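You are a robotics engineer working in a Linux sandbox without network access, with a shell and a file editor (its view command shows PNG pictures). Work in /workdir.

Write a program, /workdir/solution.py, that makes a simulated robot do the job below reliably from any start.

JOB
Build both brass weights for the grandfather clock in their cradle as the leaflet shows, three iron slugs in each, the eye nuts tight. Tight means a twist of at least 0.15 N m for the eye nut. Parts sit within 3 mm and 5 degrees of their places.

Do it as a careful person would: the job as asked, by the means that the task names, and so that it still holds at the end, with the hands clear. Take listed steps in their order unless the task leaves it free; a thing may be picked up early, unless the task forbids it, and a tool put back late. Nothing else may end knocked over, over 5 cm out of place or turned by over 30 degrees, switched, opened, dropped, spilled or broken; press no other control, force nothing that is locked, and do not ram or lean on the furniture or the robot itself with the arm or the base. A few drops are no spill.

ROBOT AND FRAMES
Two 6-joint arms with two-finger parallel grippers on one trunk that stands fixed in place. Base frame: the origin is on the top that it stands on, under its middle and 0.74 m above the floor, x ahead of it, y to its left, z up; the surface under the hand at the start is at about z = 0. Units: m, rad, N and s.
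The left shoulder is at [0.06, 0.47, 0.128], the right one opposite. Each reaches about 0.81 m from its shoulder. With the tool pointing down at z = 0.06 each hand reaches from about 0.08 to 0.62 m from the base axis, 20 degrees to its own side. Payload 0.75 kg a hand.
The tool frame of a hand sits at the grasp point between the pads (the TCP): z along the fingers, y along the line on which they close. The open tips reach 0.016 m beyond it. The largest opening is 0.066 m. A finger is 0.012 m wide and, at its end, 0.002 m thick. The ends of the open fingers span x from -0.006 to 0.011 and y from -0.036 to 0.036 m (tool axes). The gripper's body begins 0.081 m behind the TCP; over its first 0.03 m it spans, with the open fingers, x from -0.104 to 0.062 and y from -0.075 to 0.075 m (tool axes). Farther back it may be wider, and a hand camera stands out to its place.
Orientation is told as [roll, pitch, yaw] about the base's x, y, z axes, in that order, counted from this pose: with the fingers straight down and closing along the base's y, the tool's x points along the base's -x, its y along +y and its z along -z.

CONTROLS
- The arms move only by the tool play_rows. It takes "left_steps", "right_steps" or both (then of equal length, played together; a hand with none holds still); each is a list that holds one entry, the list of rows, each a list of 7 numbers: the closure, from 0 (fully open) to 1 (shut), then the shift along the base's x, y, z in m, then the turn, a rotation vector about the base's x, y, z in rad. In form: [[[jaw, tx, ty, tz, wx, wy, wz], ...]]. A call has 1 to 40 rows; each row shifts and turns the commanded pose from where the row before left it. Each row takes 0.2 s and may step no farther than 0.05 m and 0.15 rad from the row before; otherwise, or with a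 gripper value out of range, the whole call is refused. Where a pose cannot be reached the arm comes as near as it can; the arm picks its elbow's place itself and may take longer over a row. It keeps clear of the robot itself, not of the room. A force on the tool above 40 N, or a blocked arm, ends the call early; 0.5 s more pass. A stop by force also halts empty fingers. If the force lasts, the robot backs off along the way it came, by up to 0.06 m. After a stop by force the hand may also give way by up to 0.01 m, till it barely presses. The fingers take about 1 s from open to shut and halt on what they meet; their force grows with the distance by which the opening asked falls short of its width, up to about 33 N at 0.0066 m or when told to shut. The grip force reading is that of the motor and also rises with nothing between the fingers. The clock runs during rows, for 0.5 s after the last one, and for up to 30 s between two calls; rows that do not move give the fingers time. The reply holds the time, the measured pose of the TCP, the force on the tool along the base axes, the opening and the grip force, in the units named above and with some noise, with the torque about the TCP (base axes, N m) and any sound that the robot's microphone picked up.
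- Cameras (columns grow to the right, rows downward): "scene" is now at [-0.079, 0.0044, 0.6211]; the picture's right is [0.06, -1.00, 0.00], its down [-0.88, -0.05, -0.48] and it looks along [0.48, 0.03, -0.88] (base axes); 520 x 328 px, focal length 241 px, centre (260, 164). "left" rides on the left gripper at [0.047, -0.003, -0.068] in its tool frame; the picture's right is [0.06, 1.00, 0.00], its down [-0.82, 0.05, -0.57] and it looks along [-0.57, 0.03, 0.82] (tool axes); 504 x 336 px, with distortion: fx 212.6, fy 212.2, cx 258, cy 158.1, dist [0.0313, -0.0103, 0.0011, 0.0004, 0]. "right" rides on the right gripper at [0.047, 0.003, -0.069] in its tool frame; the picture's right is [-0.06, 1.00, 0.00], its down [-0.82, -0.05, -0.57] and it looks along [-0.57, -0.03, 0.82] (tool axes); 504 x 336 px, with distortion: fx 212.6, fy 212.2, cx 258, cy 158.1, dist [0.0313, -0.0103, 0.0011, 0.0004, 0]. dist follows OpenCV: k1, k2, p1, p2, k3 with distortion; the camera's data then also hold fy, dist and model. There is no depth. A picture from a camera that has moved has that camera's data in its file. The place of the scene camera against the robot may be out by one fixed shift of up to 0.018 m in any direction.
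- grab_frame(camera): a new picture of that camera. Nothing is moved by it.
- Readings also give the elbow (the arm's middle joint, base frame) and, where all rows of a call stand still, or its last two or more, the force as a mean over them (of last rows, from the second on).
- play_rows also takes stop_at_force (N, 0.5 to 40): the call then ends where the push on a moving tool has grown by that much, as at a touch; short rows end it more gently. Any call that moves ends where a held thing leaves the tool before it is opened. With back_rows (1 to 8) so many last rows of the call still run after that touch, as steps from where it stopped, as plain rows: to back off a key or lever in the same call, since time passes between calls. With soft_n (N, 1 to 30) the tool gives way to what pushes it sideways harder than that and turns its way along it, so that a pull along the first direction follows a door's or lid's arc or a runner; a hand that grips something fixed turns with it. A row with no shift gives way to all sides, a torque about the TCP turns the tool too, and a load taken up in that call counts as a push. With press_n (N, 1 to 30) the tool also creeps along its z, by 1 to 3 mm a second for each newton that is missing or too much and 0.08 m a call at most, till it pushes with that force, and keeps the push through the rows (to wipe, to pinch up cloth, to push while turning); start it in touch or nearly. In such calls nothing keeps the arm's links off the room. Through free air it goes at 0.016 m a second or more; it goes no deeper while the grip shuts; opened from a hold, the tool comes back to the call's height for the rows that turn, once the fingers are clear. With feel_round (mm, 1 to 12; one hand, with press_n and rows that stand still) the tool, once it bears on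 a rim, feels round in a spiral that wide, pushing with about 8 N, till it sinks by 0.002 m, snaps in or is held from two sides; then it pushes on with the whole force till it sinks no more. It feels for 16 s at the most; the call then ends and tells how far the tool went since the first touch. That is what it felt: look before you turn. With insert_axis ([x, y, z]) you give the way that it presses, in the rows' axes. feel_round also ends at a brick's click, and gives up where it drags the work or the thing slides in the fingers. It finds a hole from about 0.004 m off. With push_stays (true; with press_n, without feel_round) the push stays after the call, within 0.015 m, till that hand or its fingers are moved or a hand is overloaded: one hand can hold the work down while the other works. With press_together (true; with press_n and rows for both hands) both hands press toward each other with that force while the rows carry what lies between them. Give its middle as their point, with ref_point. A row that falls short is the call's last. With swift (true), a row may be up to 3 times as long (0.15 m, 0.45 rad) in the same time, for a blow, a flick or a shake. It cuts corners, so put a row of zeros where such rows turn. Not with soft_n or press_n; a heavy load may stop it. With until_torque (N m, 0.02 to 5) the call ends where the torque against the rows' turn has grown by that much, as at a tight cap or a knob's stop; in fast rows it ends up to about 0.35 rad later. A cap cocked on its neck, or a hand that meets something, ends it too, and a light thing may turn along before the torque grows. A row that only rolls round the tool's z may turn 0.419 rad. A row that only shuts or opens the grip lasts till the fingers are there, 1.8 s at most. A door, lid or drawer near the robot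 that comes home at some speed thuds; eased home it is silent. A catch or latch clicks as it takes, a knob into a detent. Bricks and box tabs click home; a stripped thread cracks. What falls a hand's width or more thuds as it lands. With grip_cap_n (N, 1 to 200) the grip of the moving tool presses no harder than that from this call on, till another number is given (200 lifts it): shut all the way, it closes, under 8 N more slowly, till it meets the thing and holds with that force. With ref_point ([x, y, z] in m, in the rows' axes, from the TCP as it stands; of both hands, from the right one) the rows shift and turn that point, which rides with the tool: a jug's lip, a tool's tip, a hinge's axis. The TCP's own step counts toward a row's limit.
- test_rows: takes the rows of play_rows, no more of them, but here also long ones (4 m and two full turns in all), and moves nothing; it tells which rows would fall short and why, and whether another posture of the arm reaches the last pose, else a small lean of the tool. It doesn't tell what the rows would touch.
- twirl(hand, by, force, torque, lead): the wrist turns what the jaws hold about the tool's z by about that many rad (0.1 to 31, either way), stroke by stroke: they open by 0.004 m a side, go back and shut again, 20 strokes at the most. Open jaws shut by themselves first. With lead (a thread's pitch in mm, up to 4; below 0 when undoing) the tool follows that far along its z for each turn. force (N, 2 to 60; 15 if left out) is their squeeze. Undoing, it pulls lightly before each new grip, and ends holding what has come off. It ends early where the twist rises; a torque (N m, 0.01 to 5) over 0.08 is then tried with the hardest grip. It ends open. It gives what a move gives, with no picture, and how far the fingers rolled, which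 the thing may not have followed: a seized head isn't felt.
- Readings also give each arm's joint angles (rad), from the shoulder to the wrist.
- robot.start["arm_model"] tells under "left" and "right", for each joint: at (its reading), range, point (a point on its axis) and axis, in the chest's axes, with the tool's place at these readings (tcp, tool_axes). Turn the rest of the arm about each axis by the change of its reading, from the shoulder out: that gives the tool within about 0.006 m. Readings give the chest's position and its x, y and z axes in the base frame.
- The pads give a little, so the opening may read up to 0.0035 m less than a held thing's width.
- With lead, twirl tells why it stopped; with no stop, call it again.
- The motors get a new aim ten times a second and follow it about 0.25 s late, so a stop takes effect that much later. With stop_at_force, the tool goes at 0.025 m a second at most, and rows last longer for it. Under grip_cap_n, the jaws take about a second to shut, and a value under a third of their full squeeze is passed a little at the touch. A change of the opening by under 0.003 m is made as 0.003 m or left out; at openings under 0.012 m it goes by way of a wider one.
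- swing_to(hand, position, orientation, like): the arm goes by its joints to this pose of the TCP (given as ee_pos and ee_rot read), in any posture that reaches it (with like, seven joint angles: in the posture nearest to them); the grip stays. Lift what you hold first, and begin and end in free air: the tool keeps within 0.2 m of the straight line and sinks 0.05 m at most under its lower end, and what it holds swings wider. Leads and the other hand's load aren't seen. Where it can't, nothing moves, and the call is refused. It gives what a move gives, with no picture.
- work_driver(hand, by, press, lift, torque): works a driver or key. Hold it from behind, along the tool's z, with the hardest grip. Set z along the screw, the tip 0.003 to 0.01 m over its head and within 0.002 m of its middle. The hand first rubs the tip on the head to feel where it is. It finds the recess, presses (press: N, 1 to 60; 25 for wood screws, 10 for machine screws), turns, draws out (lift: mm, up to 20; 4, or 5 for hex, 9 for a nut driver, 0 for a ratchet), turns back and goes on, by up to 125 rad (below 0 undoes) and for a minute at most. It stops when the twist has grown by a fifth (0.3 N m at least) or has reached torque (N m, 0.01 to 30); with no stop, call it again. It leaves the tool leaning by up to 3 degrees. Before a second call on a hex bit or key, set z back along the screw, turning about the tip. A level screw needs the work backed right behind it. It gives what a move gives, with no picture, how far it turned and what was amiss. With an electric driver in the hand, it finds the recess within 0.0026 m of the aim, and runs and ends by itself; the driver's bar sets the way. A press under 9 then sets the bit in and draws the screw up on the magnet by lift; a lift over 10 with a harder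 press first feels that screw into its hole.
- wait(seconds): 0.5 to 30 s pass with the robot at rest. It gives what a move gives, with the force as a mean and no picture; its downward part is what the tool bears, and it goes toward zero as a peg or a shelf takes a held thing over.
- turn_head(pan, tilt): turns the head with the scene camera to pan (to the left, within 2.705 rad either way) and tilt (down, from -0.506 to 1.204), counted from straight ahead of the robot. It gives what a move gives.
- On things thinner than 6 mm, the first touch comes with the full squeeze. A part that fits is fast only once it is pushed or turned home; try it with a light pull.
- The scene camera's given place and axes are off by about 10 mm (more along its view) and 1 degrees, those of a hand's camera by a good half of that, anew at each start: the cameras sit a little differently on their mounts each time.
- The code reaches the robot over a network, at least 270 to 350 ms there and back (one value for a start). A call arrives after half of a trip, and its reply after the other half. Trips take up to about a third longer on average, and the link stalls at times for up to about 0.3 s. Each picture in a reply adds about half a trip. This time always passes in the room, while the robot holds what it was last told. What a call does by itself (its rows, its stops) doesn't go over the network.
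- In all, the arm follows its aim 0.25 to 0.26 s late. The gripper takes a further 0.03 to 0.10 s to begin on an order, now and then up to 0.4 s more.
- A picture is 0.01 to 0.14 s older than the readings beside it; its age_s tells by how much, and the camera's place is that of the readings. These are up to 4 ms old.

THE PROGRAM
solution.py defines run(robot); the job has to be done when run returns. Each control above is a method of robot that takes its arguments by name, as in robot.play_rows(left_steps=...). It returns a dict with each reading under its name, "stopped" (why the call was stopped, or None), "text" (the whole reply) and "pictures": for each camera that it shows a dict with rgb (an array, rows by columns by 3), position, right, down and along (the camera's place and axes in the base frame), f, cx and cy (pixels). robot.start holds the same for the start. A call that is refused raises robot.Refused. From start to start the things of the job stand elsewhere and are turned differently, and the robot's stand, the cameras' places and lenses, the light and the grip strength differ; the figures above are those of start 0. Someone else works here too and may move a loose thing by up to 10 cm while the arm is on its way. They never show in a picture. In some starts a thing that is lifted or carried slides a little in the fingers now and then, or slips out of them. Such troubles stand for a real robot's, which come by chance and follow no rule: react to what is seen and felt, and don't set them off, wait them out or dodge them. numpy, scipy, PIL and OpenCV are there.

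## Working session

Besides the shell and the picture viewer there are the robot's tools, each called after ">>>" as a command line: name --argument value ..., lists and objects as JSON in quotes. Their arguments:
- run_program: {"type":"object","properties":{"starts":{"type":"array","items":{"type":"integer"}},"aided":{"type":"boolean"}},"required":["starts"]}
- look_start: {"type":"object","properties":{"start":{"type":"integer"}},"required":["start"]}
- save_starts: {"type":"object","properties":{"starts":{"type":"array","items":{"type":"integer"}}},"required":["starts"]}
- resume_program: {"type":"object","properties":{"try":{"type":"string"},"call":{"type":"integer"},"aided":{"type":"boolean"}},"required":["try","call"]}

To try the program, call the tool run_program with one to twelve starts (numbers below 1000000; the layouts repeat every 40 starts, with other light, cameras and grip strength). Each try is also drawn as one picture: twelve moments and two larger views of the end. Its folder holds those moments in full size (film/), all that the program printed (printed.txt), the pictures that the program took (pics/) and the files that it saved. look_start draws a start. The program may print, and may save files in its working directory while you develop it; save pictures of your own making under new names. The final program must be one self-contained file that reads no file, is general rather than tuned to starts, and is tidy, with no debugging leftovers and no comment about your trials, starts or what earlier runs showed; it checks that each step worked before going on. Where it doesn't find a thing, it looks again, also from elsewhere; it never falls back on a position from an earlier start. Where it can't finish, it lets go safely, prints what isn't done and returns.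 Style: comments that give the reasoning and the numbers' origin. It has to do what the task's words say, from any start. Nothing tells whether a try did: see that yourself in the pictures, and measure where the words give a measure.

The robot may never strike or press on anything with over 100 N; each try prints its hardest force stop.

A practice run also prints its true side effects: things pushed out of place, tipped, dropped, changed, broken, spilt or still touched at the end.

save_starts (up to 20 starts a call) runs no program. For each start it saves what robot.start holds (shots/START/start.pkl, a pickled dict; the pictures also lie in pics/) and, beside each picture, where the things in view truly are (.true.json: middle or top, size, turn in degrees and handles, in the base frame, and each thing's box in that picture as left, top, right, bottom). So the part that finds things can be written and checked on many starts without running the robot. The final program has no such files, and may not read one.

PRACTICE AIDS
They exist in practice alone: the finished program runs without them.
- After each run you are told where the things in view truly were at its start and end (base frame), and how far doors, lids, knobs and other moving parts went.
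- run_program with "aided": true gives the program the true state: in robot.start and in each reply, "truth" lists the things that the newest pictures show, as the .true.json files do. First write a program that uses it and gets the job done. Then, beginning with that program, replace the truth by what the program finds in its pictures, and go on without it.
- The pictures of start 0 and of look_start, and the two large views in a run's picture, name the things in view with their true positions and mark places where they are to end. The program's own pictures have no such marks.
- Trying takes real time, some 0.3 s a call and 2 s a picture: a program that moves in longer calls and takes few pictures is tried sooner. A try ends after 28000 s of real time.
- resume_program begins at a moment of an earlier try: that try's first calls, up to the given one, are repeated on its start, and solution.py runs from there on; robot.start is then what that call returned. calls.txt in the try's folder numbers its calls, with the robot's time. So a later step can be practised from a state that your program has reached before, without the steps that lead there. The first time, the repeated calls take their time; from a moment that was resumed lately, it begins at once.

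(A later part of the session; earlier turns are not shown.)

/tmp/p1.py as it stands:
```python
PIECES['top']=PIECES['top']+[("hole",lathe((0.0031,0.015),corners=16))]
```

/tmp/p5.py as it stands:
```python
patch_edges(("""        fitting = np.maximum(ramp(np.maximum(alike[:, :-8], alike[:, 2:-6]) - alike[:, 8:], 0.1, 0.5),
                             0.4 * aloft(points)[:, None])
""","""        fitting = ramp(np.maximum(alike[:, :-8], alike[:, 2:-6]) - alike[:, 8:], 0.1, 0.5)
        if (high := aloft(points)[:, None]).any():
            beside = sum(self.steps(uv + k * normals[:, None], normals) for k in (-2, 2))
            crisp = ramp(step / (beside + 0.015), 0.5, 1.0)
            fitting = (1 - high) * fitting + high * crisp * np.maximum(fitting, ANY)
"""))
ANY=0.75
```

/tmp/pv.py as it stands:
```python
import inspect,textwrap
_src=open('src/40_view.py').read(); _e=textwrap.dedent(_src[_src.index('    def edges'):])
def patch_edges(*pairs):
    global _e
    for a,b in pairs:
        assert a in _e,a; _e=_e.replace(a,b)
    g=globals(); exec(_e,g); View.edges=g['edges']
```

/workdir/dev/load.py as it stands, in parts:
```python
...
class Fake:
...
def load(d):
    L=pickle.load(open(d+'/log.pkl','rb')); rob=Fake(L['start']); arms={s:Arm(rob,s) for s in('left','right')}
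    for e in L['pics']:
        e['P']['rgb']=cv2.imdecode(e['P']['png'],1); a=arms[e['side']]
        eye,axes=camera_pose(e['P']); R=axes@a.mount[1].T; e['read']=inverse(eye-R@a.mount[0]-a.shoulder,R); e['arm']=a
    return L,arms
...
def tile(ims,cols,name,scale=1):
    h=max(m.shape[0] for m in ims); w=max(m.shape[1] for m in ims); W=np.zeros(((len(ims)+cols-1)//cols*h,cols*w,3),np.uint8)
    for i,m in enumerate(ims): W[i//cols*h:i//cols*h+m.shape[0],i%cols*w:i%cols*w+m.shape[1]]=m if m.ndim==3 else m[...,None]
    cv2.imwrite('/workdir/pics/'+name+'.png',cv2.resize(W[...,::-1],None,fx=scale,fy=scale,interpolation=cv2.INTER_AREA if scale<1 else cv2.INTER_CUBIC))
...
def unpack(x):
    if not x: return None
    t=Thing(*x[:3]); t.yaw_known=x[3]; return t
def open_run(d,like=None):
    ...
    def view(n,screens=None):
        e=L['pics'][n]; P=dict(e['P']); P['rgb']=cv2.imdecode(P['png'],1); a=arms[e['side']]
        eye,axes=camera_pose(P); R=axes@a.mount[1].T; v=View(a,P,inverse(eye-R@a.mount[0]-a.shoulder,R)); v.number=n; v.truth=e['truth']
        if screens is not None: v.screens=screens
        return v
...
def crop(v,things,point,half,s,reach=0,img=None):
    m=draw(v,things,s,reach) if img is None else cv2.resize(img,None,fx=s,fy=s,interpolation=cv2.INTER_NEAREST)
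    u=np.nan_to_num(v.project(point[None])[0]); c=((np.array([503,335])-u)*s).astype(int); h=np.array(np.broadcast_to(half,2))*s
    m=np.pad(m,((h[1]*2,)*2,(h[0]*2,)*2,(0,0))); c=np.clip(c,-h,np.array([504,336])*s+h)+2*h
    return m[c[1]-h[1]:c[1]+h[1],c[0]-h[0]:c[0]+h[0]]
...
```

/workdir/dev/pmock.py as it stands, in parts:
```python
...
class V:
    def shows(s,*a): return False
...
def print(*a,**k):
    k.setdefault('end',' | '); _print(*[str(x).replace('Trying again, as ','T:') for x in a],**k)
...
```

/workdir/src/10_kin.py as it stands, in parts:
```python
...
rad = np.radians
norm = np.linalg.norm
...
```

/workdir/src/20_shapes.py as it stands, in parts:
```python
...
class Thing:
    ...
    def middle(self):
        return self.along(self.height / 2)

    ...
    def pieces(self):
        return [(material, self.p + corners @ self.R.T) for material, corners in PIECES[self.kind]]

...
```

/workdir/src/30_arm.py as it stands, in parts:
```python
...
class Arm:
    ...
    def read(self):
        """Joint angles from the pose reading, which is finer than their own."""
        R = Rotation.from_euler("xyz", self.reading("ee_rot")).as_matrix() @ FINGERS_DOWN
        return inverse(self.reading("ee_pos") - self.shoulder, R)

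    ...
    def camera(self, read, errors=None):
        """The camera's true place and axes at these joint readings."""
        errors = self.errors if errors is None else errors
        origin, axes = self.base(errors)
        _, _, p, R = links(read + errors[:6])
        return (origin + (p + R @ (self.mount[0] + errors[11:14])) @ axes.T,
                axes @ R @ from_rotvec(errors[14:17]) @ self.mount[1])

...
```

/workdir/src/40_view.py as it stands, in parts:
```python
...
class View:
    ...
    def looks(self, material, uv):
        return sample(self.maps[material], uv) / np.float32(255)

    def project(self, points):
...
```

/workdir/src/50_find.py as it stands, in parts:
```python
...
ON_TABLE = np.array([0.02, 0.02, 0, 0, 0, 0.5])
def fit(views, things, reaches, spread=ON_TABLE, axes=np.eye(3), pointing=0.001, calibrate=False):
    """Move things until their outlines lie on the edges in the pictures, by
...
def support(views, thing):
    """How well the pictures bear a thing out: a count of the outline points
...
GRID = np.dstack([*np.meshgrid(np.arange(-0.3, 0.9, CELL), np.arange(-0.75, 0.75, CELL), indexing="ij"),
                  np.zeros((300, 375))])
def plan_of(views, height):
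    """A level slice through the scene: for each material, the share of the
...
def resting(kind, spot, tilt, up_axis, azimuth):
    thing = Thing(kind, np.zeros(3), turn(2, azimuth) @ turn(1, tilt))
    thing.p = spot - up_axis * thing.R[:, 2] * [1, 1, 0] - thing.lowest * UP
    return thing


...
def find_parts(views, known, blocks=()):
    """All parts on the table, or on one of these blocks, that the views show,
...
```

```bash
cd /workdir && export OMP_NUM_THREADS=1 && (nohup python dev/ev_held2.py top,nut,shell,spindle,slug /tmp/pv.py /tmp/p1.py /tmp/p5.py > /tmp/b.txt 2>&1 &) ; for s in 129 59; do echo == $s; grep -n -B8 -A3 "TROUBLE the spindle stuck" runs/035_start$s/diag.txt | cut -c1-300; done;  grep -n -B12 -A8 "TROUBLE the nut did not" runs/035_start129/diag.txt | cut -c1-220
```

```text
== 129
21-126 288 PUT_ON left 1
22-126 288 FIND_BOSS left 1
23-136 321    measure spindle [337.6, -7.5, 173.6] share 0.93 pics [38, 39, 40, 41, 42] err [8.6, 2.7, 1.1] tilt 0.6/1 yaw -79.6/-80.0
24-136 321    in hand moved [-0.2, 0.6, 2.5] [-0.3  1.  -0. ] refs []
25-136 321    boss err [8.6, 2.7, 1.1] tilt 0.6/1 yaw -78.6/-80.0
26-143 341    measure spindle [335.1, -5.9, 116.4] share 0.90 pics [43, 44, 45] err [7.3, 3.4, 0.9] tilt 0.2/0 yaw -89.7/-91.0
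27-143 341    in hand moved [0.2, -1.2, -1.4] [ 0.2 -0.4 -0.1] refs [[-0.4, -0.3, -0.2]]
28-162 369    lower left give 2.62 left 3.6 err [-0.1, 0.9, 3.0] calls 14 22.4:0.2,-2.0/3 18.5:-0.1,-1.9/3 15.3:-1.0,-0.6/2 14.9:0.4,-0.9/4 9.5:-0.8,0.2/1 7.7:0.1,0.1/2 4.9:-0.3,0.1/2 3.4:-0.9,-0.2/3 3.6:-0.0,-0.4/6 3.6:0.4,-1.0/8 3.5:0.2,-0.5/11 3.4:0.4,-0.6/13 3.6:0.4,-0.8/16
29:162 369 TROUBLE the spindle stuck 4 mm above its place
30-162 369 RECOVER
31-163 371 CHECKPOINT [1, 0]
32-163 371 PUT_ON left 1
== 59
14-105 244 FIND_BOSS left 1
15-116 276    measure spindle [375.9, 37.9, 166.6] share 0.91 pics [30, 31, 32, 33, 34] err [-4.6, 0.4, 0.1] tilt 1.1/1 yaw -49.8/130.0
16-116 276    in hand moved [0.7, 0.2, 2.1] [ 0.   0.6 -0.3] refs []
17-116 276    boss err [-4.6, 0.4, 0.1] tilt 1.1/1 yaw 33.2/130.0
18-123 298    measure spindle [377.2, 40.8, 116.0] share 0.96 pics [35, 36, 37] err [-2.4, 0.9, 0.5] tilt 0.6/1 yaw 90.3/-172.0
19-123 298    in hand moved [-1.5, 0.0, 1.2] [ 0.  -0.1 -0. ] refs [[0.6, -0.5, -0.2]]
20-134 315    lower left give 2.30 left 11.2 err [-0.2, 0.4, 11.0] calls 10 18.6:0.3,0.5/-0 16.0:0.5,0.3/-0 12.7:0.5,-0.0/-1 11.7:0.3,0.6/0 11.7:0.2,0.5/3 11.6:0.3,0.5/5 11.4:0.5,-0.3/7 11.2:0.9,-0.2/10 11.2:1.0,-0.1/12
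21-147 331    lower left give 2.29 left 13.7 err [-0.0, 0.5, 13.4] calls 10 20.5:0.6,0.1/2 18.5:-0.1,1.3/2 16.6:0.1,0.8/3 13.9:0.0,0.4/2 13.8:0.3,0.5/5 13.8:0.4,0.3/7 13.8:0.5,0.1/10 13.8:1.2,-0.8/12 13.7:0.8,-0.1/15
22:147 331 TROUBLE the spindle stuck 14 mm above its place
23-147 331 RECOVER
24-148 333 CHECKPOINT [0, 0]
25-148 333 PUT_ON left 1
164-662 1260    locate nut [146.1, -244.4, 10.9] sup 24 0.82 pics [119] err [10.1, -1.8, 0.3] tilt 103.0/103 yaw -101.4/169.0
165-664 1266    locate nut [145.3, -241.1, 10.9] sup 41 0.88 pics [120] err [8.9, 1.5, 0.3] tilt 103.0/103 yaw -100.4/169.0
166-672 1277    lower right give 0.67 left 0.2 err [-0.4, -1.1, 0.2] calls 6 23.6:0.6,1.6/0 12.7:0.1,0.5/-0 5.2:0.5,0.4/0 2.9:0.0,0.5/-0 1.0:-0.1,-0.5/0 0.2:-0.4,-1.1/1
167-674 1280 PUT_ON right 0
168-680 1297    measure nut [336.2, -126.4, 235.7] share 0.78 pics [121, 122, 123] err [8.6, 4.6, 0.1] tilt 4.9/2 yaw -31.9/57.0
169-680 1297    in hand moved [2.5, -0.5, -2.2] [1.7 4.5 1.1] refs [[-0.0, -0.1, 0.1], [1.2, 0.9, -0.1]]
170-696 1320    lower right give 1.77 left 1.5 err [-0.1, -0.2, 1.1] calls 11 10.9:-0.4,0.5/3 9.0:-0.6,-0.1/4 7.9:-0.4,0.4/5 5.9:-0.3,1.1/6 2.6:-0.4,0.7/5 2.6:-0.5,0.4/7 2.6:-0.4,0.3/10 2.7:-0.3,0.3/13 2.5:-0.3,0.1/15 1.
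171-696 1320    release nut finger tilt 79 open 0.0198 q [ 1.34  0.45  1.61 -1.27  1.7   2.08]
172-697 1322 TEXT heard: thud
173-701 1325    find_seated nut [339.1, -127.1, 180.8] sup 7 0.32 pics [124, 125] err [-115.9, 93.9, 195.3] tilt 0.1/103 yaw 37.4/-123.0
174-701 1325 EXAMINE 0
175-706 1339    find_seated nut [338.9, -126.4, 180.6] sup -5 -0.12 pics [126, 127] err [-116.1, 94.5, 195.1] tilt 0.1/103 yaw 88.9/-123.0
176:706 1339 TROUBLE the nut did not stay in its place
177-706 1339 RECOVER
178-706 1339 SEARCH
179-706 1339 EXAMINE 0
180-711 1352    find_seated nut [338.6, -127.6, 180.9] sup -19 -0.39 pics [128, 129] err [-116.4, 93.4, 195.4] tilt 0.2/103 yaw 139.7/-123.0
181-724 1422 CHECKPOINT [6, 6]
182-724 1422 PICK right nut[482.7, -232.2, 10.9] 
183-726 1430    locate nut [483.2, -229.8, 10.8] sup 37 0.87 pics [136] err [11.7, 2.4, 0.2] tilt 103.0/103 yaw -34.3/-123.0
184-739 1452    lower right give 1.76 left 0.4 err [-0.8, -0.9, 0.4] calls 9 115.8:-0.3,-0.4/0 95.1:-0.4,0.7/-1 75.0:-0.3,1.1/-1 53.8:-0.7,-0.3/-2 35.1:0.1,0.6/-1 15.2:-0.3,-0.2/-1 5.2:0.6,0.7/-0 2.4:-0.8,-0.7/-1 0.4:-0.
```

```bash
cd /workdir && grep -h -B1 "release nut" runs/03[235]_*/diag.txt | grep -v "^--" | paste - - | awk '{printf "%s left %s err %s%s%s tilt %s | ", $6,$8,$10,$11,$12,$(NF-10); s=""; for(i=15;i<=NF;i++){ if($i ~ /:/){split($i,a,":"); split($i,b,"/"); s=s" "a[1]"/"b[2]}}; print s}' | cut -c1-200 | awk 'NF>12' | head -50; sed -n '/    def lower/,/^    def [a-z_]*(self.*$/p' src/30_arm.py | head -5; grep -n "def " src/30_arm.py
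```

```text
1.66 left -0.3 err [-0.7,0.5,-0.3] tilt tilt |  11.5/4 6.6/2 3.8/2 0.9/1 -0.3/2
1.98 left -0.9 err [-1.0,0.1,-0.9] tilt 74 |  8.7/1 6.3/1 4.1/1 0.9/0 -0.9/0
1.68 left 0.9 err [0.1,0.4,0.9] tilt 86 |  20.4/-0 5.6/0 2.7/-0 1.0/1 0.9/2 0.9/4 0.9/5 0.9/6
1.23 left -0.3 err [-0.6,-0.1,-0.3] tilt tilt |  10.4/2 6.6/1 4.6/2 3.2/3 -0.3/2
1.12 left 1.4 err [0.0,0.7,1.4] tilt 86 |  25.4/2 5.2/-1 2.8/-0 1.2/0 1.2/2 1.4/4
1.88 left -1.9 err [0.2,-0.4,-1.9] tilt 71 |  11.5/4 6.5/2 3.6/2 0.6/1 -1.9/-0
2.17 left -0.2 err [1.0,-0.1,-0.2] tilt tilt |  12.0/4 8.0/4 3.2/2 2.9/4 1.0/4 -0.2/5
1.89 left 1.7 err [-0.2,2.4,1.7] tilt open |  21.8/3 4.3/3 1.6/3 1.5/5 1.7/7 1.7/9
2.41 left -0.6 err [0.1,0.4,-0.6] tilt tilt |  8.8/1 6.5/1 3.2/0 1.4/1 -0.6/1
1.24 left 1.5 err [-0.7,-0.7,1.5] tilt 86 |  20.3/1 5.3/1 1.9/0 1.5/2 1.5/4
2.22 left -0.9 err [-0.3,0.2,-0.9] tilt 76 |  9.8/2 9.4/4 9.2/6 5.6/5 3.7/6 1.6/6 -0.9/6
2.18 left 1.5 err [-0.4,1.4,1.5] tilt 86 |  21.6/2 5.2/2 2.5/2 1.5/4 1.4/6 1.5/8
1.86 left -1.8 err [0.1,0.9,-1.8] tilt tilt |  9.0/1 6.8/1 4.5/1 1.1/1 -1.8/-1
1.73 left 0.5 err [-0.3,0.3,0.5] tilt tilt |  9.6/2 5.6/0 1.7/-1 0.7/-0 0.7/1 0.6/2 0.6/3 0.5/4
1.23 left 1.6 err [-1.0,-0.6,1.6] tilt 86 |  23.4/-1 4.4/-2 2.0/-2 1.6/0 1.6/2
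1.67 left 0.6 err [-0.6,0.1,0.6] tilt 74 |  9.3/1 7.4/2 4.5/2 1.9/1 0.8/3 0.7/4 0.6/5 0.6/6 0.6/7
2.09 left 0.6 err [-0.3,0.3,0.6] tilt tilt |  9.0/1 5.3/-0 4.6/2 0.7/0 0.7/1 0.7/3 0.6/4 0.6/5 0.6/6
1.94 left 0.7 err [-0.3,0.7,0.7] tilt tilt |  10.9/3 5.7/1 3.2/1 0.8/1 0.8/2 0.6/3 0.6/4 0.6/5 0.7/7
1.39 left 1.7 err [0.2,-0.2,1.7] tilt 86 |  22.2/1 5.4/1 2.8/1 1.8/3 1.7/5 1.7/7
2.59 left 0.3 err [-0.1,0.4,0.3] tilt open |  10.7/3 9.7/4 5.9/3 2.1/2 0.3/2
1.06 left 2.1 err [0.2,0.5,2.2] tilt 86 |  25.3/1 8.9/1 4.5/1 2.2/1 2.2/4 2.1/6
1.33 left 1.0 err [0.1,-0.3,1.0] tilt open |  8.6/1 6.4/1 4.5/1 1.0/1 1.0/2 1.1/4 1.0/5
1.06 left 0.8 err [-0.2,-0.5,0.8] tilt 86 |  25.3/1 9.6/2 4.2/1 1.5/1 0.8/2 0.8/3 0.8/5
1.86 left 0.0 err [0.2,-0.3,0.0] tilt 71 |  9.1/1 6.9/1 5.3/2 2.4/2 0.0/2
2.21 left 1.0 err [0.1,0.4,1.0] tilt tilt |  9.7/2 6.0/1 3.5/0 1.1/1 1.1/2 1.0/4 1.0/5 1.0/7
1.91 left 0.4 err [0.4,-0.1,0.4] tilt tilt |  9.2/1 7.2/2 4.6/2 2.4/2 0.5/3 0.5/4 0.5/5 0.4/6
1.40 left 0.4 err [0.3,1.3,0.2] tilt 86 |  22.0/2 3.6/0 1.1/0 0.7/2 0.6/3 0.6/4 0.4/5
1.90 left 1.1 err [-0.1,0.5,1.2] tilt 86 |  20.9/1 4.2/1 1.1/-0 1.1/2 1.1/3 1.1/5 1.1/6
2.89 left -0.4 err [-0.0,0.3,-0.4] tilt 61 |  5.8/-2 5.4/-0 3.1/0 0.9/0 -0.4/1
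1.77 left 1.5 err [-0.1,-0.2,1.1] tilt 79 |  10.9/3 9.0/4 7.9/5 5.9/6 2.6/5 2.6/7 2.6/10 2.7/13 2.5/15 1.5/16
2.45 left -0.1 err [-0.2,0.3,-0.1] tilt open |  9.0/1 7.0/1 6.7/4 3.7/3 1.4/3 -0.1/4
1.31 left 0.9 err [0.2,-0.1,0.9] tilt 86 |  23.3/1 3.8/-0 0.9/-1 0.9/1 1.0/2 0.9/4
2.18 left 0.3 err [-0.4,0.6,0.3] tilt tilt |  10.8/3 8.0/3 5.4/3 2.6/2 1.0/3 0.3/4
2.36 left -0.3 err [0.4,-0.7,-0.3] tilt tilt |  10.1/2 9.3/4 4.9/2 2.8/2 -0.3/2
1.86 left -0.3 err [-0.4,-0.1,-0.3] tilt tilt |  10.9/3 8.3/3 4.2/2 2.3/2 -0.3/2
2.26 left 0.1 err [0.1,-0.0,0.1] tilt 72 |  7.8/-0 5.1/-0 3.4/0 1.4/1 0.1/1
2.28 left 0.4 err [0.6,-0.2,0.4] tilt open |  9.6/2 8.1/3 3.3/0 1.7/1 1.4/3 0.4/4
2.48 left 1.0 err [-0.6,0.0,1.0] tilt open |  11.0/3 9.0/4 5.1/3 1.7/2 1.2/3 1.2/5 1.1/7 1.0/8
3.28 left -0.5 err [-0.1,-0.2,-0.5] tilt open |  8.3/0 5.7/0 3.4/0 1.6/1 -0.5/1
    def lower(self, p, R, tight=(), near=0.002):
        """Go straight down to a pose in short steps, shortest at the end and
        about the given heights above it. The trailing tells the push: this stops
        at a light touch when it is near, and at a firm one before. Friction makes
        the tool trail too, so the count begins anew while it still gets on.
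19:def camera_pose(picture):
27:    def __init__(self, robot, side):
40:    def reading(self, name):
44:    def read(self):
50:    def q(self):
53:    def base(self, errors=None):
57:    def pose(self, q=None):
62:    def joints(self, p, R):
66:    def camera(self, read, errors=None):
74:    def spheres(self, q, in_tool):
85:    def in_tool(self):
91:    def anchor(self):
101:    def play(self, rows, **options):
112:    def follow(self, path):
140:    def swing(self, corners):
158:    def glide(self, p, R=None, step=0.02, gain=1.0):
170:    def settle(self, p, R, within=0.0008):
177:    def trailing(self):
181:    def give(self):
187:    def lower(self, p, R, tight=(), near=0.002):
212:    def leave(self):
226:    def roll(self, angle, **options):
235:    def twist(self):
239:    def set_opening(self, opening, **options):
246:    def photograph(self):
```

```bash
cd /workdir && sed -n 100,251p src/30_arm.py
```

```text
    def play(self, rows, **options):
        """Gives the reason if the rows were cut short, else None."""
        for i in range(0, len(rows), 40):
            steps = [[[self.jaw, *map(float, row)] for row in rows[i:i + 40]]]
            self.reply = self.robot.play_rows(**{f"{self.side}_steps": steps}, **options)
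            self.other.reply = self.reply
            if reason := self.reply["stopped"]:
                self.anchor()
                return reason
        return None

    def follow(self, path):
        """Pass through these joint angles, one a row. Each command leads its
        joint by the sag and by the friction in the way that the joint slides."""
        if not np.isfinite(path).all():
            raise Trouble(f"a pose is out of the {self.side} arm's reach")
        load = WEIGHT[self.held.kind] if self.held else 0.0
        rows, before = [], self.q
        for q in path:
            change, before = q - before, q
            self.sliding += (np.sign(change) - self.sliding) * np.minimum(np.abs(change) / 0.012, 1)
            _, wrist, p, _ = links(q + 1e-6 * np.eye(7, 6))
            energy = UNCARRIED[0] * wrist[:, 2] + (UNCARRIED[1] + load) * p[:, 2]
            sag = (energy[:6] - energy[6]) / 1e-6 / STIFFNESS
            friction = (FRICTION + LOADED_FRICTION * np.abs(sag)) * self.sliding
            command = q - self.errors[:6] + sag + friction + self.trim
            _, _, p, R = links(np.array([self.command, command]))
            step = np.r_[p[1] - p[0], to_rotvec(R[1] @ R[0].T)]
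            n = int(max(norm(step[:3]) / 0.049, norm(step[3:]) / 0.149)) + 1
            rows += [step / n] * n
            self.command = command
        self.goal = path[-1]
        reason = self.play(rows + [np.zeros(6)])
        if reason and "left the tool" in reason and not self.held:
            # The robot also says so when the hand leaves a part that it has put down.
            self.follow(path[norm(path - self.q, axis=1).argmin():])
        elif reason:
            raise Trouble(f"the {self.side} arm was stopped: {reason}")

    def swing(self, corners):
        """Go through free air on straight lines in joint space, easing in and
        out of every corner, and more slowly with a part in the hand."""
        path, start = [], self.q
        for end in corners:
            line = start + np.linspace(0, 1, 41)[:, None] * (end - start)
            p, R = self.pose(line)
            cost = np.maximum(norm(np.diff(p, axis=0), axis=1) / 0.045,
                              rotation_angle(R[1:], R[:-1]) / 0.14)
            cost = np.r_[0, np.cumsum(np.maximum(cost, np.abs(end - start).max() / 40 / 0.14))]
            pace = np.r_[0.3, 0.7, np.ones(int(cost[-1] * (1.4 if self.held else 1))), 0.5, 0.2]
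            share = np.interp(np.cumsum(pace) / pace.sum() * cost[-1], cost, np.linspace(0, 1, 41))
            path += list(start + share[:, None] * (end - start))
            start = end
        self.trail = self.trail[-12:] + list(corners)
        fading, self.trim = np.outer(np.linspace(1, 0, len(path)), self.trim), np.zeros(6)
        self.follow(path + fading)

    def glide(self, p, R=None, step=0.02, gain=1.0):
        """Move straight from where the tool has got to, which also takes out
        what it trailed by. A gain under 1 damps the sideways correction, since
        the joints stick and slip."""
        R = self.pose(self.goal)[1] if R is None else R
        p0, R0 = self.pose()
        shift, twist = (p - p0) * [gain, gain, 1], gain * to_rotvec(R @ R0.T)
        n = int(max(norm(shift) / step, norm(twist) / 0.1)) + 1
        share = np.arange(1, n + 1)[:, None] / n
        self.trim = self.trim + self.goal - self.q
        self.follow(self.joints(p0 + share * shift, from_rotvec(share * twist) @ R0))

    def settle(self, p, R, within=0.0008):
        """Glide to a pose and take out the sideways error that remains."""
        self.glide(p, R)
        for _ in range(4):
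            if norm((self.pose()[0] - p)[:2]) > within:
                self.glide(np.r_[p[:2], min(p[2], self.pose()[0][2])], R, gain=0.7)

    def trailing(self):
        """How far the tool stays above its command. It grows as the tool presses."""
        return self.pose()[0][2] - self.pose(self.goal + self.trim)[0][2]

    def give(self):
        """How far the tool yields to a push from below (m/N): some 0.4 mm close
        to the shoulder, four times that far out."""
        z = links(self.q + 1e-6 * np.eye(7, 6))[2][:, 2]
        return (((z[:6] - z[6]) / 1e-6) ** 2 / STIFFNESS).sum() + 0.0001

    def lower(self, p, R, tight=(), near=0.002):
        """Go straight down to a pose in short steps, shortest at the end and
        about the given heights above it. The trailing tells the push: this stops
        at a light touch when it is near, and at a firm one before. Friction makes
        the tool trail too, so the count begins anew while it still gets on.
        Gives the height that is left."""
        light, firm, most = np.clip(self.give() * np.array([3, 7, 15]), [0.0015, 0.003, 0.005], [0.005, 0.012, 0.025])
        marks, reached = np.array([0, *tight]), self.pose()[0][2] - p[2]
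        first = free = self.trailing()
        for _ in range(80):
            left = self.pose()[0][2] - p[2]
            if left < reached - 0.0015:
                reached, free = left, min(self.trailing(), free + light)
            pressing = self.trailing() - free
            if left < 0.0005 or pressing > (light if left < near else firm) or self.trailing() - first > most:
                break
            ahead = (left - marks)[left - marks > -0.006].min()
            step = min(np.clip(ahead - 0.005, min(light, 0.0025), min(most, 0.02)), left + 0.0005)
            self.glide(p + (left - step) * UP, R, step=0.007, gain=0.6)
        if pressing > 0.8 * light:  # ease off, lest the hand jump when it lets go
            here, axes = self.pose()
            self.trim = self.trim + self.joints(here + (pressing - 0.4 * light) * UP, axes) - self.q
            self.follow(self.goal[None])
        return left

    def leave(self):
        """Rise straight out of a tight place, or by the shoulder where the arm is
        too short for that. A load far out may take more than one pull."""
        height, self.way_out = self.way_out or 0.0, None
        p, R = self.pose()
        above = np.r_[p[:2], height]
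        for _ in range(3):
            if (lacking := height - self.pose()[0][2]) < 0.005:
                break
            if range_left(self.joints(above, R)) > -0.05:
                self.glide(above, R)
            else:
                self.swing([self.q - lacking / norm((p - self.shoulder)[:2]) * np.eye(6)[1]])

    def roll(self, angle, **options):
        """Turn the last joint alone; such rows may be 0.419 rad long. Gives the
        reason if it was cut short."""
        n = int(abs(angle) / 0.41) + 1
        row = np.r_[0, 0, 0, links(self.command)[3][:, 2] * angle / n]
        self.command = self.command + angle * np.eye(6)[5]
        self.goal = self.goal + angle * np.eye(6)[5]
        return self.play([row] * n + [np.zeros(6)] * 2, **options)

    def twist(self):
        """The torque that the wrist has to overcome to roll on, friction included."""
        return abs(self.reading("wrist_torque") @ self.pose()[1][:, 2])

    def set_opening(self, opening, **options):
        """Gives the opening that the fingers have come to."""
        self.jaw = float(1 - opening / FULL_OPENING)
        if self.play([np.zeros(6)], **options):
            self.play([np.zeros(6)], **options)
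        return float(self.reading("opening"))

    def photograph(self):
        """A picture, and the joint readings that belong to it."""
        picture = self.robot.grab_frame(camera=self.side)["pictures"][self.side]
        eye, axes = camera_pose(picture)
        R = axes @ self.mount[1].T
        return picture, inverse(eye - R @ self.mount[0] - self.shoulder, R)
```

```bash
cd /workdir && for s in 107 119; do echo == $s; grep -B3 -A3 "TROUBLE a nut is not" runs/035_start$s/diag.txt | cut -c1-170; done; echo == 60; head -22 runs/035_start60/diag.txt | cut -c1-330; cat /tmp/b.txt
```

```text
== 107
756 1435 CHECKPOINT [7, 6]
756 1435 PICK right nut[450.3, -329.0, 10.9] 
758 1440    locate nut [451.4, -326.8, 10.9] sup -10 -0.29 pics [121] err [8.3, 4.9, 0.3] tilt 103.0/103 yaw -174.9/-80.0
758 1440 TROUBLE a nut is not where it was
758 1440 RECOVER
759 1442 SEARCH
765 1455 CHECKPOINT [7, 6]
--
788 1501 PICK left nut[260.5, -8.0, 10.9] 
791 1510    locate nut [251.2, 1.9, 10.9] sup 21 0.50 pics [127] err [-0.6, 5.4, 0.3] tilt 103.0/103 yaw 46.3/-71.0
793 1515    locate nut [251.1, 2.6, 10.8] sup -14 -0.27 pics [128] err [0.2, 5.3, 0.2] tilt 103.0/103 yaw 50.1/-71.0
793 1515 TROUBLE a nut is not where it was
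793 1515 RECOVER
793 1515 SEARCH
793 1515 EXAMINE 1
== 119
839 1632 CHECKPOINT [7, 6]
839 1632 PICK right nut[252.8, -93.2, 10.9] 
841 1634    locate nut [257.0, -97.8, 10.9] sup 7 0.18 pics [135] err [8.4, -6.5, 0.3] tilt 103.0/103 yaw -54.7/-149.0
841 1634 TROUBLE a nut is not where it was
841 1634 RECOVER
842 1636 SEARCH
848 1650 CHECKPOINT [7, 6]
== 60
54 118 SURVEY 13 missing ['nut'] cradle [328.4, 31.2, 0.0] cpu 84
54 118    errs [('shell', [-0.8, 3.4, -0.0]), ('top', [-0.3, 2.0, -0.5]), ('spindle', [-3.1, 1.3, 0.5]), ('top', [-0.5, 0.6, -0.5]), ('spindle', [-2.5, 2.2, 0.5]), ('shell', [-0.5, -0.2, -0.0]), ('nut', [0.6, -2.2, 0.3]), ('slug', [-4.1, 0.2, -0.0]), ('slug', [-4.8, 1.8, -0.0]), ('slug', [-1.9, 0.3, -0.0]), ('slug', [-4.1, -0.2,
54 118 SEARCH
136 450 TROUBLE nowhere to be seen: nut
136 450 RECOVER
136 450 SEARCH
216 745 TROUBLE nowhere to be seen: nut
216 745 RECOVER
216 745 SEARCH
231 804 CHECKPOINT [0, 0]
231 804 RELAY nut[280.7, -37.2, 10.9] 
231 804 DRAG nut[280.7, -37.2, 10.9] 
233 814    locate nut [277.2, -38.5, 10.9] sup 28 0.80 pics [102] err [0.0, 0.3, 0.3] tilt 103.0/103 yaw 45.0/-47.0
244 833    lower left give 2.25 left 0.0 err [-0.5, -0.7, 0.0] calls 7 17.1:0.4,-0.6/3 13.0:-0.1,-0.5/2 10.5:-0.3,-0.2/2 7.5:-0.3,-0.3/2 4.1:-0.1,-0.3/1 2.2:-0.6,-0.9/1 0.0:-0.5,-0.7/2
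252 845 SEARCH
258 859 CHECKPOINT [0, 0]
258 859 PICK right spindle[451.7, 110.3, 3.8] 
261 875    locate spindle [450.2, 107.6, 3.4] sup 74 0.52 pics [106] err [-19.0, -24.4, -10.2] tilt 33.0/0 yaw -120.5/105.0
272 894    lower right give 3.45 left -0.2 err [-0.1, 0.0, -0.2] calls 7 71.5:1.5,0.1/0 50.8:0.6,-0.8/-0 32.0:-0.1,-0.4/1 11.4:0.1,-0.4/0 4.2:0.0,0.0/-0 1.5:0.0,-0.2/-1 -0.2:-0.1,0.0/-0
273 896 TROUBLE the spindle is not between the fingers
273 896 RECOVER
275 899 SEARCH
```

```bash
cd /workdir && export OMP_NUM_THREADS=1 && cat > /tmp/t2.py <<'E'
exec(open('dev/load.py').read())
ims=[]
for d,ns in (('035_start107',(121,127,128)),('035_start119',(135,)),('035_start60',(102,106))):
    L=open_run(d)
    for e in L['events']:
        if e[0]=='locate' and e[1][0][0] in ns:
            v=L['views'](e[1])[0]; t=unpack(e[2]); h=(50,38) if t.kind=='nut' else (150,114); s=6 if t.kind=='nut' else 2
            ims.append(crop(v,[t],t.middle,h,s,2))
tile(ims,3,'dbg')
E
python /tmp/t2.py
```

```text
(no output)
```

View /workdir/pics/dbg.png

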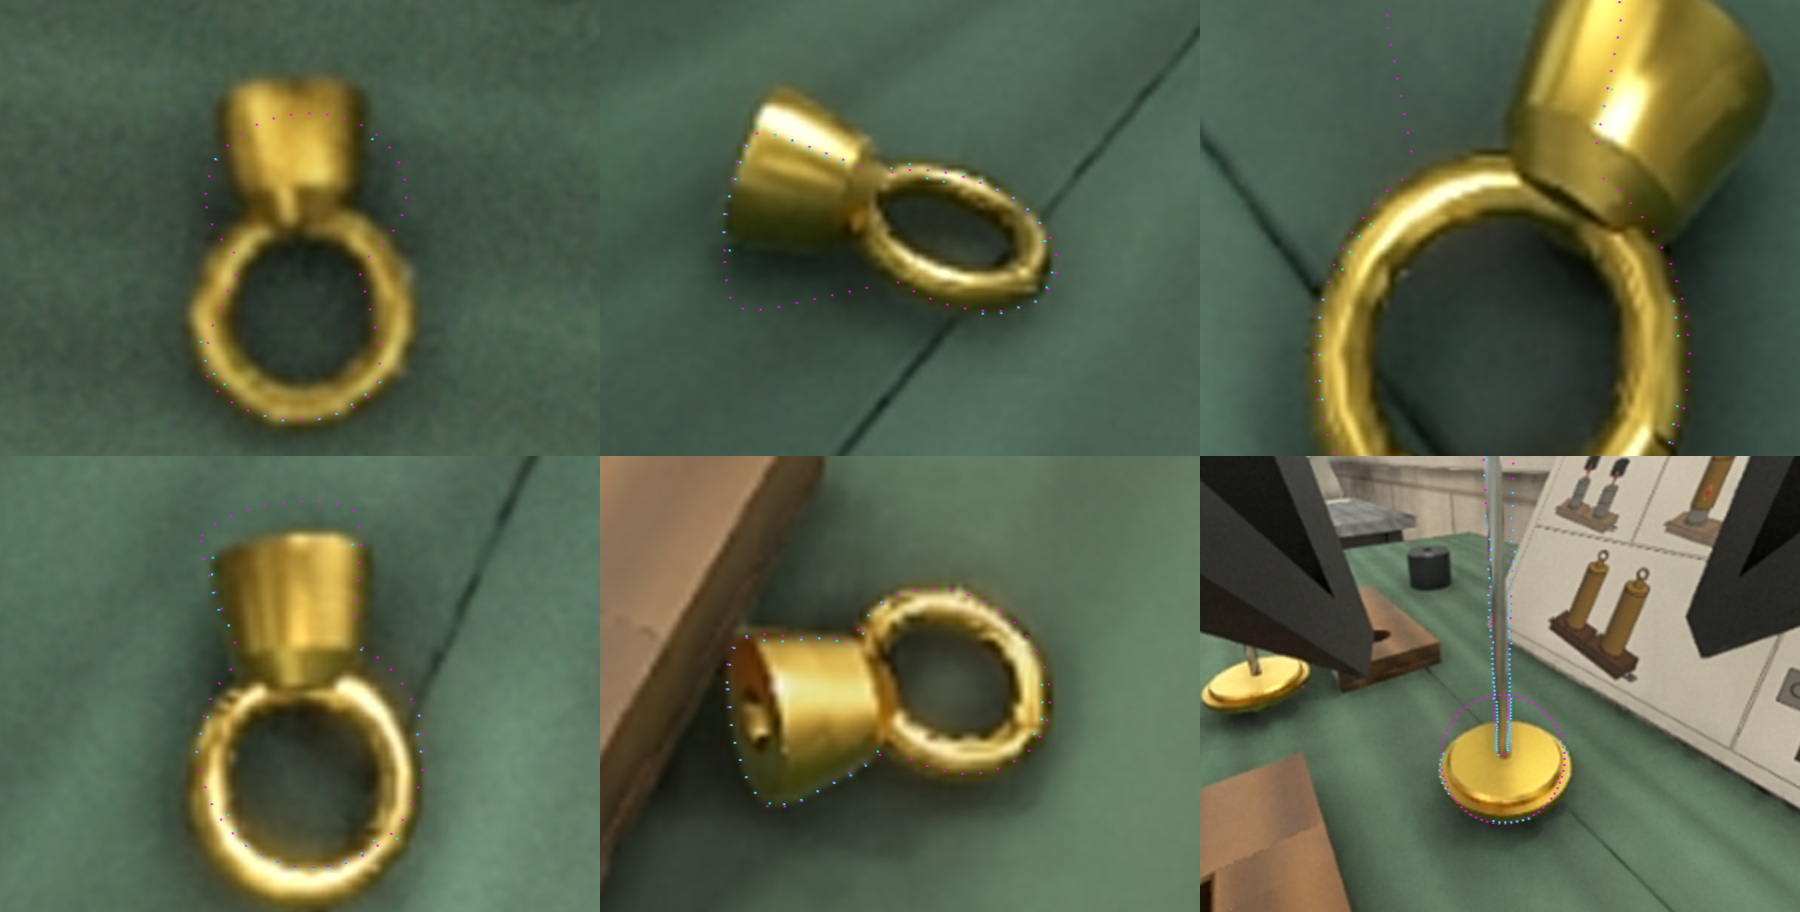

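```bash
cd /workdir && export OMP_NUM_THREADS=1 && cat > /tmp/t3.py <<'E'
exec(open('dev/load.py').read())
L=open_run('035_start60'); C=L['checks'][min(L['checks'])]; fx=[unpack(x) for x in C['fix']]
_id=identify
def identify(views,spot,material,area):
    r=_id(views,spot,material,area); vs=[v for v in views if v.shows(spot,0.6)]
    if material=='brass': print('   id',spot.round(3),'area %.4f'%area,len(vs),r and (r.kind,r.middle.round(3),round(np.degrees(np.arccos(r.R[2,2]))),np.round(support(vs,r),2)))
    return r
V=[L['view'](i) for i in range(24)]
parts=find_parts(V,fx); print(len(parts))
known=[p for p in parts if not(p.kind=='nut' and p.p[0]>0.22)]
plan=plan_of(V,0.011); i=np.unravel_index(norm(GRID-[.265,-.05,0],axis=-1).argmin(),GRID.shape[:2])
print((plan['brass'][i[0]-6:i[0]+7,i[1]-6:i[1]+7]*9).round().astype(int))
print([ (n,L['pics'][n]['side'][0]) for n in range(24,103)][-8:])
for n in range(24,102,3):
    vs=[L['view'](k) for k in (n,n+1,n+2)]
    def bare(view, part):
        core = part.pieces()[0][1].mean(0) + 0.004 * np.vstack([np.eye(3), -np.eye(3)])
        return view.shows(core[0], 0.45) and view.looks("table", view.project(core)).mean() > 0.8
    g=[(p.kind,p.p.round(2).tolist(),v.number) for p in known for v in vs if bare(v,p)]
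    if g: print(n,'gone',g)
E
python /tmp/t3.py; cat /tmp/b.txt | cut -c1-500
```

```text
   id [ 0.616 -0.291  0.   ] area 0.0040 6 ('shell', array([ 0.588, -0.289,  0.069]), 0, array([284.57,   0.85]))
   id [ 0.131 -0.205  0.   ] area 0.0033 10 ('shell', array([ 0.132, -0.203,  0.069]), 0, array([425.35,   0.83]))
   id [0.446 0.094 0.   ] area 0.0031 8 ('spindle', array([0.442, 0.093, 0.088]), 0, array([573.08,   0.98]))
   id [ 0.224 -0.154  0.   ] area 0.0030 8 ('top', array([ 0.224, -0.153,  0.008]), 0, array([164.85,   0.97]))/tmp/t3.py:6: RuntimeWarning: invalid value encountered in arccos
  if material=='brass': print('   id',spot.round(3),'area %.4f'%area,len(vs),r and (r.kind,r.middle.round(3),round(np.degrees(np.arccos(r.R[2,2]))),np.round(support(vs,r),2)))
Traceback (most recent call last):
  File "/tmp/t3.py", line 9, in <module>
    parts=find_parts(V,fx); print(len(parts))
  File "/workdir/src/50_find.py", line 277, in find_parts
    part = identify(views, GRID[near].mean(0) + level, material, near.sum() * CELL**2)
  File "/tmp/t3.py", line 6, in identify
    if material=='brass': print('   id',spot.round(3),'area %.4f'%area,len(vs),r and (r.kind,r.middle.round(3),round(np.degrees(np.arccos(r.R[2,2]))),np.round(support(vs,r),2)))
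                                                                                                               ~~~~~^^^^^^^^^^^^^^^^^^^^^^^^^^^^^^^^^
ValueError: cannot convert float NaN to integer
```

```bash
cd /workdir && export OMP_NUM_THREADS=1 && sed -i 's/np.arccos(r.R\[2,2\])/np.arccos(min(1,r.R[2,2]))/' /tmp/t3.py && python /tmp/t3.py | cut -c1-200; cat /tmp/b.txt | cut -c1-500
```

```text
   id [ 0.616 -0.291  0.   ] area 0.0040 6 ('shell', array([ 0.588, -0.289,  0.069]), 0, array([284.57,   0.85]))
   id [ 0.131 -0.205  0.   ] area 0.0033 10 ('shell', array([ 0.132, -0.203,  0.069]), 0, array([425.35,   0.83]))
   id [0.446 0.094 0.   ] area 0.0031 8 ('spindle', array([0.442, 0.093, 0.088]), 0, array([573.08,   0.98]))
   id [ 0.224 -0.154  0.   ] area 0.0030 8 ('top', array([ 0.224, -0.153,  0.008]), 0, array([164.85,   0.97]))
   id [ 0.336 -0.25   0.   ] area 0.0030 8 ('top', array([ 0.336, -0.25 ,  0.007]), 0, array([202.23,   0.97]))
   id [0.359 0.241 0.   ] area 0.0030 6 ('spindle', array([0.358, 0.241, 0.088]), 0, array([350.47,   0.94]))
   id [ 0.683 -0.297  0.   ] area 0.0032 6 None
   id [ 0.268 -0.048  0.   ] area 0.0010 8 ('nut', array([ 0.263, -0.052,  0.006]), 103, array([63.5 ,  0.76]))
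   id [ 0.727 -0.294  0.   ] area 0.0009 5 None
   id [0.15  0.116 0.   ] area 0.0008 7 ('nut', array([0.147, 0.114, 0.006]), 103, array([81.67,  0.94]))
   id [ 0.648 -0.299  0.   ] area 0.0008 6 None
14
[[0 0 0 0 1 1 0 0 0 0 0 0 0]
 [0 0 1 3 3 2 1 3 0 0 0 0 0]
 [0 1 4 5 6 5 5 3 4 1 0 0 0]
 [1 2 6 6 4 4 4 4 3 1 0 0 0]
 [1 3 6 5 3 4 6 5 5 1 1 0 0]
 [1 3 4 5 5 7 8 7 8 4 1 0 0]
 [1 1 4 6 7 8 9 9 9 8 6 1 0]
 [0 2 2 6 7 9 9 8 8 8 8 6 0]
 [1 1 2 5 8 8 9 8 7 8 8 7 2]
 [0 0 0 1 2 8 8 8 6 6 7 6 2]
 [0 0 0 0 0 5 8 8 7 7 8 4 2]
 [0 0 0 0 1 3 7 8 7 7 6 2 0]
 [0 1 1 1 3 3 5 6 7 7 6 5 4]]
[(95, 'l'), (96, 'r'), (97, 'r'), (98, 'r'), (99, 'l'), (100, 'l'), (101, 'l'), (102, 'l')]
```

```bash
cd /workdir && export OMP_NUM_THREADS=1 && cat > /tmp/t4.py <<'E'
s=open('/tmp/t3.py').read(); exec(s[:s.index("V=[L")])
V=[L['view'](i) for i in range(24)]
_i2=identify; identify=_id
known=[p for p in find_parts(V,fx) if not(p.kind=='nut' and p.p[0]>0.22)]; identify=_i2
for n in range(24,63,3):
    vs=[L['view'](k) for k in (n,n+1,n+2)]
    sh=[v.shows(np.array([.263,-.053,.006]),.6) for v in vs]
    print(n,L['pics'][n]['side'],'shows',np.array(sh)*1)
    new=find_parts(vs,fx+known,fx[:2])
    if new: print('   NEW',[(p.kind,p.middle.round(3)) for p in new])
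    if sum(sh)>1:
        plan=plan_of(vs,0.011); i=np.unravel_index(norm(GRID-[.265,-.05,0],axis=-1).argmin(),GRID.shape[:2]); w=np.s_[i[0]-6:i[0]+7,i[1]-6:i[1]+7]
        print('   cells',(plan['brass'][w]>.5).sum(),'seen',plan['seen'][i].round(1),'tab',ndimage.uniform_filter(plan['table'],30)[i].round(2))
E
python /tmp/t4.py | cut -c1-200; cat /tmp/b.txt | cut -c1-500
```

```text
24 left shows [0 0 0]
   id [ 0.158 -0.241  0.   ] area 0.0007 2 None
   id [ 0.208 -0.125  0.   ] area 0.0005 2 None
   id [ 0.128 -0.169  0.   ] area 0.0004 2 None
27 right shows [0 0 1]
   id [ 0.189 -0.212  0.   ] area 0.0032 2 None
   id [ 0.201 -0.215  0.   ] area 0.0045 2 None
   id [ 0.237 -0.227  0.   ] area 0.0015 2 None
   id [ 0.16  -0.181  0.   ] area 0.0003 2 None
   id [ 0.156 -0.227  0.   ] area 0.0002 2 None
30 left shows [0 0 1]
   id [0.139 0.111 0.   ] area 0.0005 3 None
33 left shows [1 1 1]
   id [0.369 0.234 0.   ] area 0.0017 2 ('spindle', array([0.357, 0.239, 0.09 ]), 2, array([92.67,  0.82]))
   id [ 0.266 -0.049  0.   ] area 0.0010 3 ('spindle', array([0.291, 0.019, 0.018]), 100, array([86.64,  0.55]))
   id [0.34  0.235 0.   ] area 0.0004 2 None
   id [0.31  0.033 0.024] area 0.0004 3 None
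   id [ 0.142 -0.174  0.   ] area 0.0003 2 None
   id [0.314 0.094 0.024] area 0.0001 3 None
   NEW [('spindle', array([0.291, 0.019, 0.018]))]
   cells 62 seen 3.0 tab 0.59
36 right shows [1 1 0]
   id [ 0.272 -0.049  0.   ] area 0.0010 2 None
   id [ 0.098 -0.183  0.   ] area 0.0004 2 None
   cells 69 seen 2.0 tab 0.54
39 left shows [1 0 0]
   id [0.357 0.245 0.   ] area 0.0024 3 ('spindle', array([0.357, 0.242, 0.088]), 0, array([132.93,   0.91]))
   id [0.439 0.082 0.   ] area 0.0015 2 ('spindle', array([0.442, 0.094, 0.088]), 0, array([146.77,   0.96]))
   id [ 0.273 -0.029  0.   ] area 0.0003 2 None
   id [0.333 0.04  0.024] area 0.0003 2 None
   id [0.39  0.252 0.   ] area 0.0002 2 None
   id [0.428 0.11  0.   ] area 0.0002 2 None
42 right shows [0 0 0]
   id [ 0.63  -0.309  0.   ] area 0.0012 2 None
   id [ 0.736 -0.307  0.   ] area 0.0011 2 None
45 left shows [1 0 0]
   id [0.445 0.09  0.   ] area 0.0030 3 ('spindle', array([0.443, 0.094, 0.088]), 0, array([304.16,   0.96]))
   id [0.36  0.242 0.   ] area 0.0027 2 ('spindle', array([0.358, 0.241, 0.088]), 0, array([201.47,   0.89]))
48 right shows [0 1 0]
51 left shows [0 0 0]
54 right shows [0 0 1]
57 left shows [0 0 0]
   id [0.352 0.242 0.   ] area 0.0022 2 ('spindle', array([0.358, 0.242, 0.088]), 0, array([113.87,   0.93]))
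60 right shows [1 1 1]
   id [0.447 0.097 0.   ] area 0.0031 2 ('spindle', array([0.442, 0.093, 0.088]), 0, array([150.36,   0.95]))
   id [ 0.096 -0.243  0.   ] area 0.0028 2 None
   id [ 0.271 -0.048  0.   ] area 0.0007 3 None
   id [ 0.061 -0.259  0.   ] area 0.0003 2 None
   id [ 0.132 -0.238  0.   ] area 0.0002 2 None
   cells 51 seen 3.0 tab 0.59
```

```bash
cd /workdir && export OMP_NUM_THREADS=1 && cat > /tmp/t5.py <<'E'
exec(open('dev/load.py').read())
L=open_run('035_start60'); ims=[]
for n in (33,36,60):
    vs=[L['view'](k) for k in (n,n+1,n+2)]; vs=[v for v in vs if v.shows(np.array([.266,-.049,0]),.6)]
    for pt in (0.0003,0.003,0.008):
        G=[resting('nut',np.array([.268,-.049,0]),rad(103),0.018,rad(a)) for a in range(0,360,30)]; out=[]
        for g in G:
            for v in vs: v.eye,v.axes=v.arm.camera(v.read)
            fit(vs,[g],(6,4,4,3,2),ON_TABLE,pointing=pt); out.append((*support(vs,g),g,[v.axes for v in vs]))
        c,s,g,ax=max(out,key=lambda o:o[0]); print(n,pt,len(vs),round(c),round(s,2),g.middle.round(4))
        for v,a in zip(vs,ax): v.axes=a
        if pt==0.0003: ims+=[crop(v,[g],g.middle,(28,22),7,2) for v in vs]
tile(ims,4,'dbg')
E
python /tmp/t5.py | cut -c1-200; cat /tmp/b.txt | cut -c1-500
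```

```text
33 0.0003 3 33 0.73 [ 0.2647 -0.0488  0.0063]
33 0.003 3 35 0.74 [ 0.2647 -0.0488  0.0063]
33 0.008 3 35 0.77 [ 0.2643 -0.0492  0.0063]
36 0.0003 2 28 0.8 [ 0.2635 -0.0543  0.0063]
36 0.003 2 27 0.76 [ 0.2616 -0.0484  0.0063]
36 0.008 2 31 0.86 [ 0.2629 -0.0508  0.0063]
60 0.0003 3 28 0.71 [ 0.2671 -0.0477  0.0063]
60 0.003 3 29 0.69 [ 0.2634 -0.0484  0.0063]
60 0.008 3 30 0.74 [ 0.2682 -0.0497  0.0063]
```

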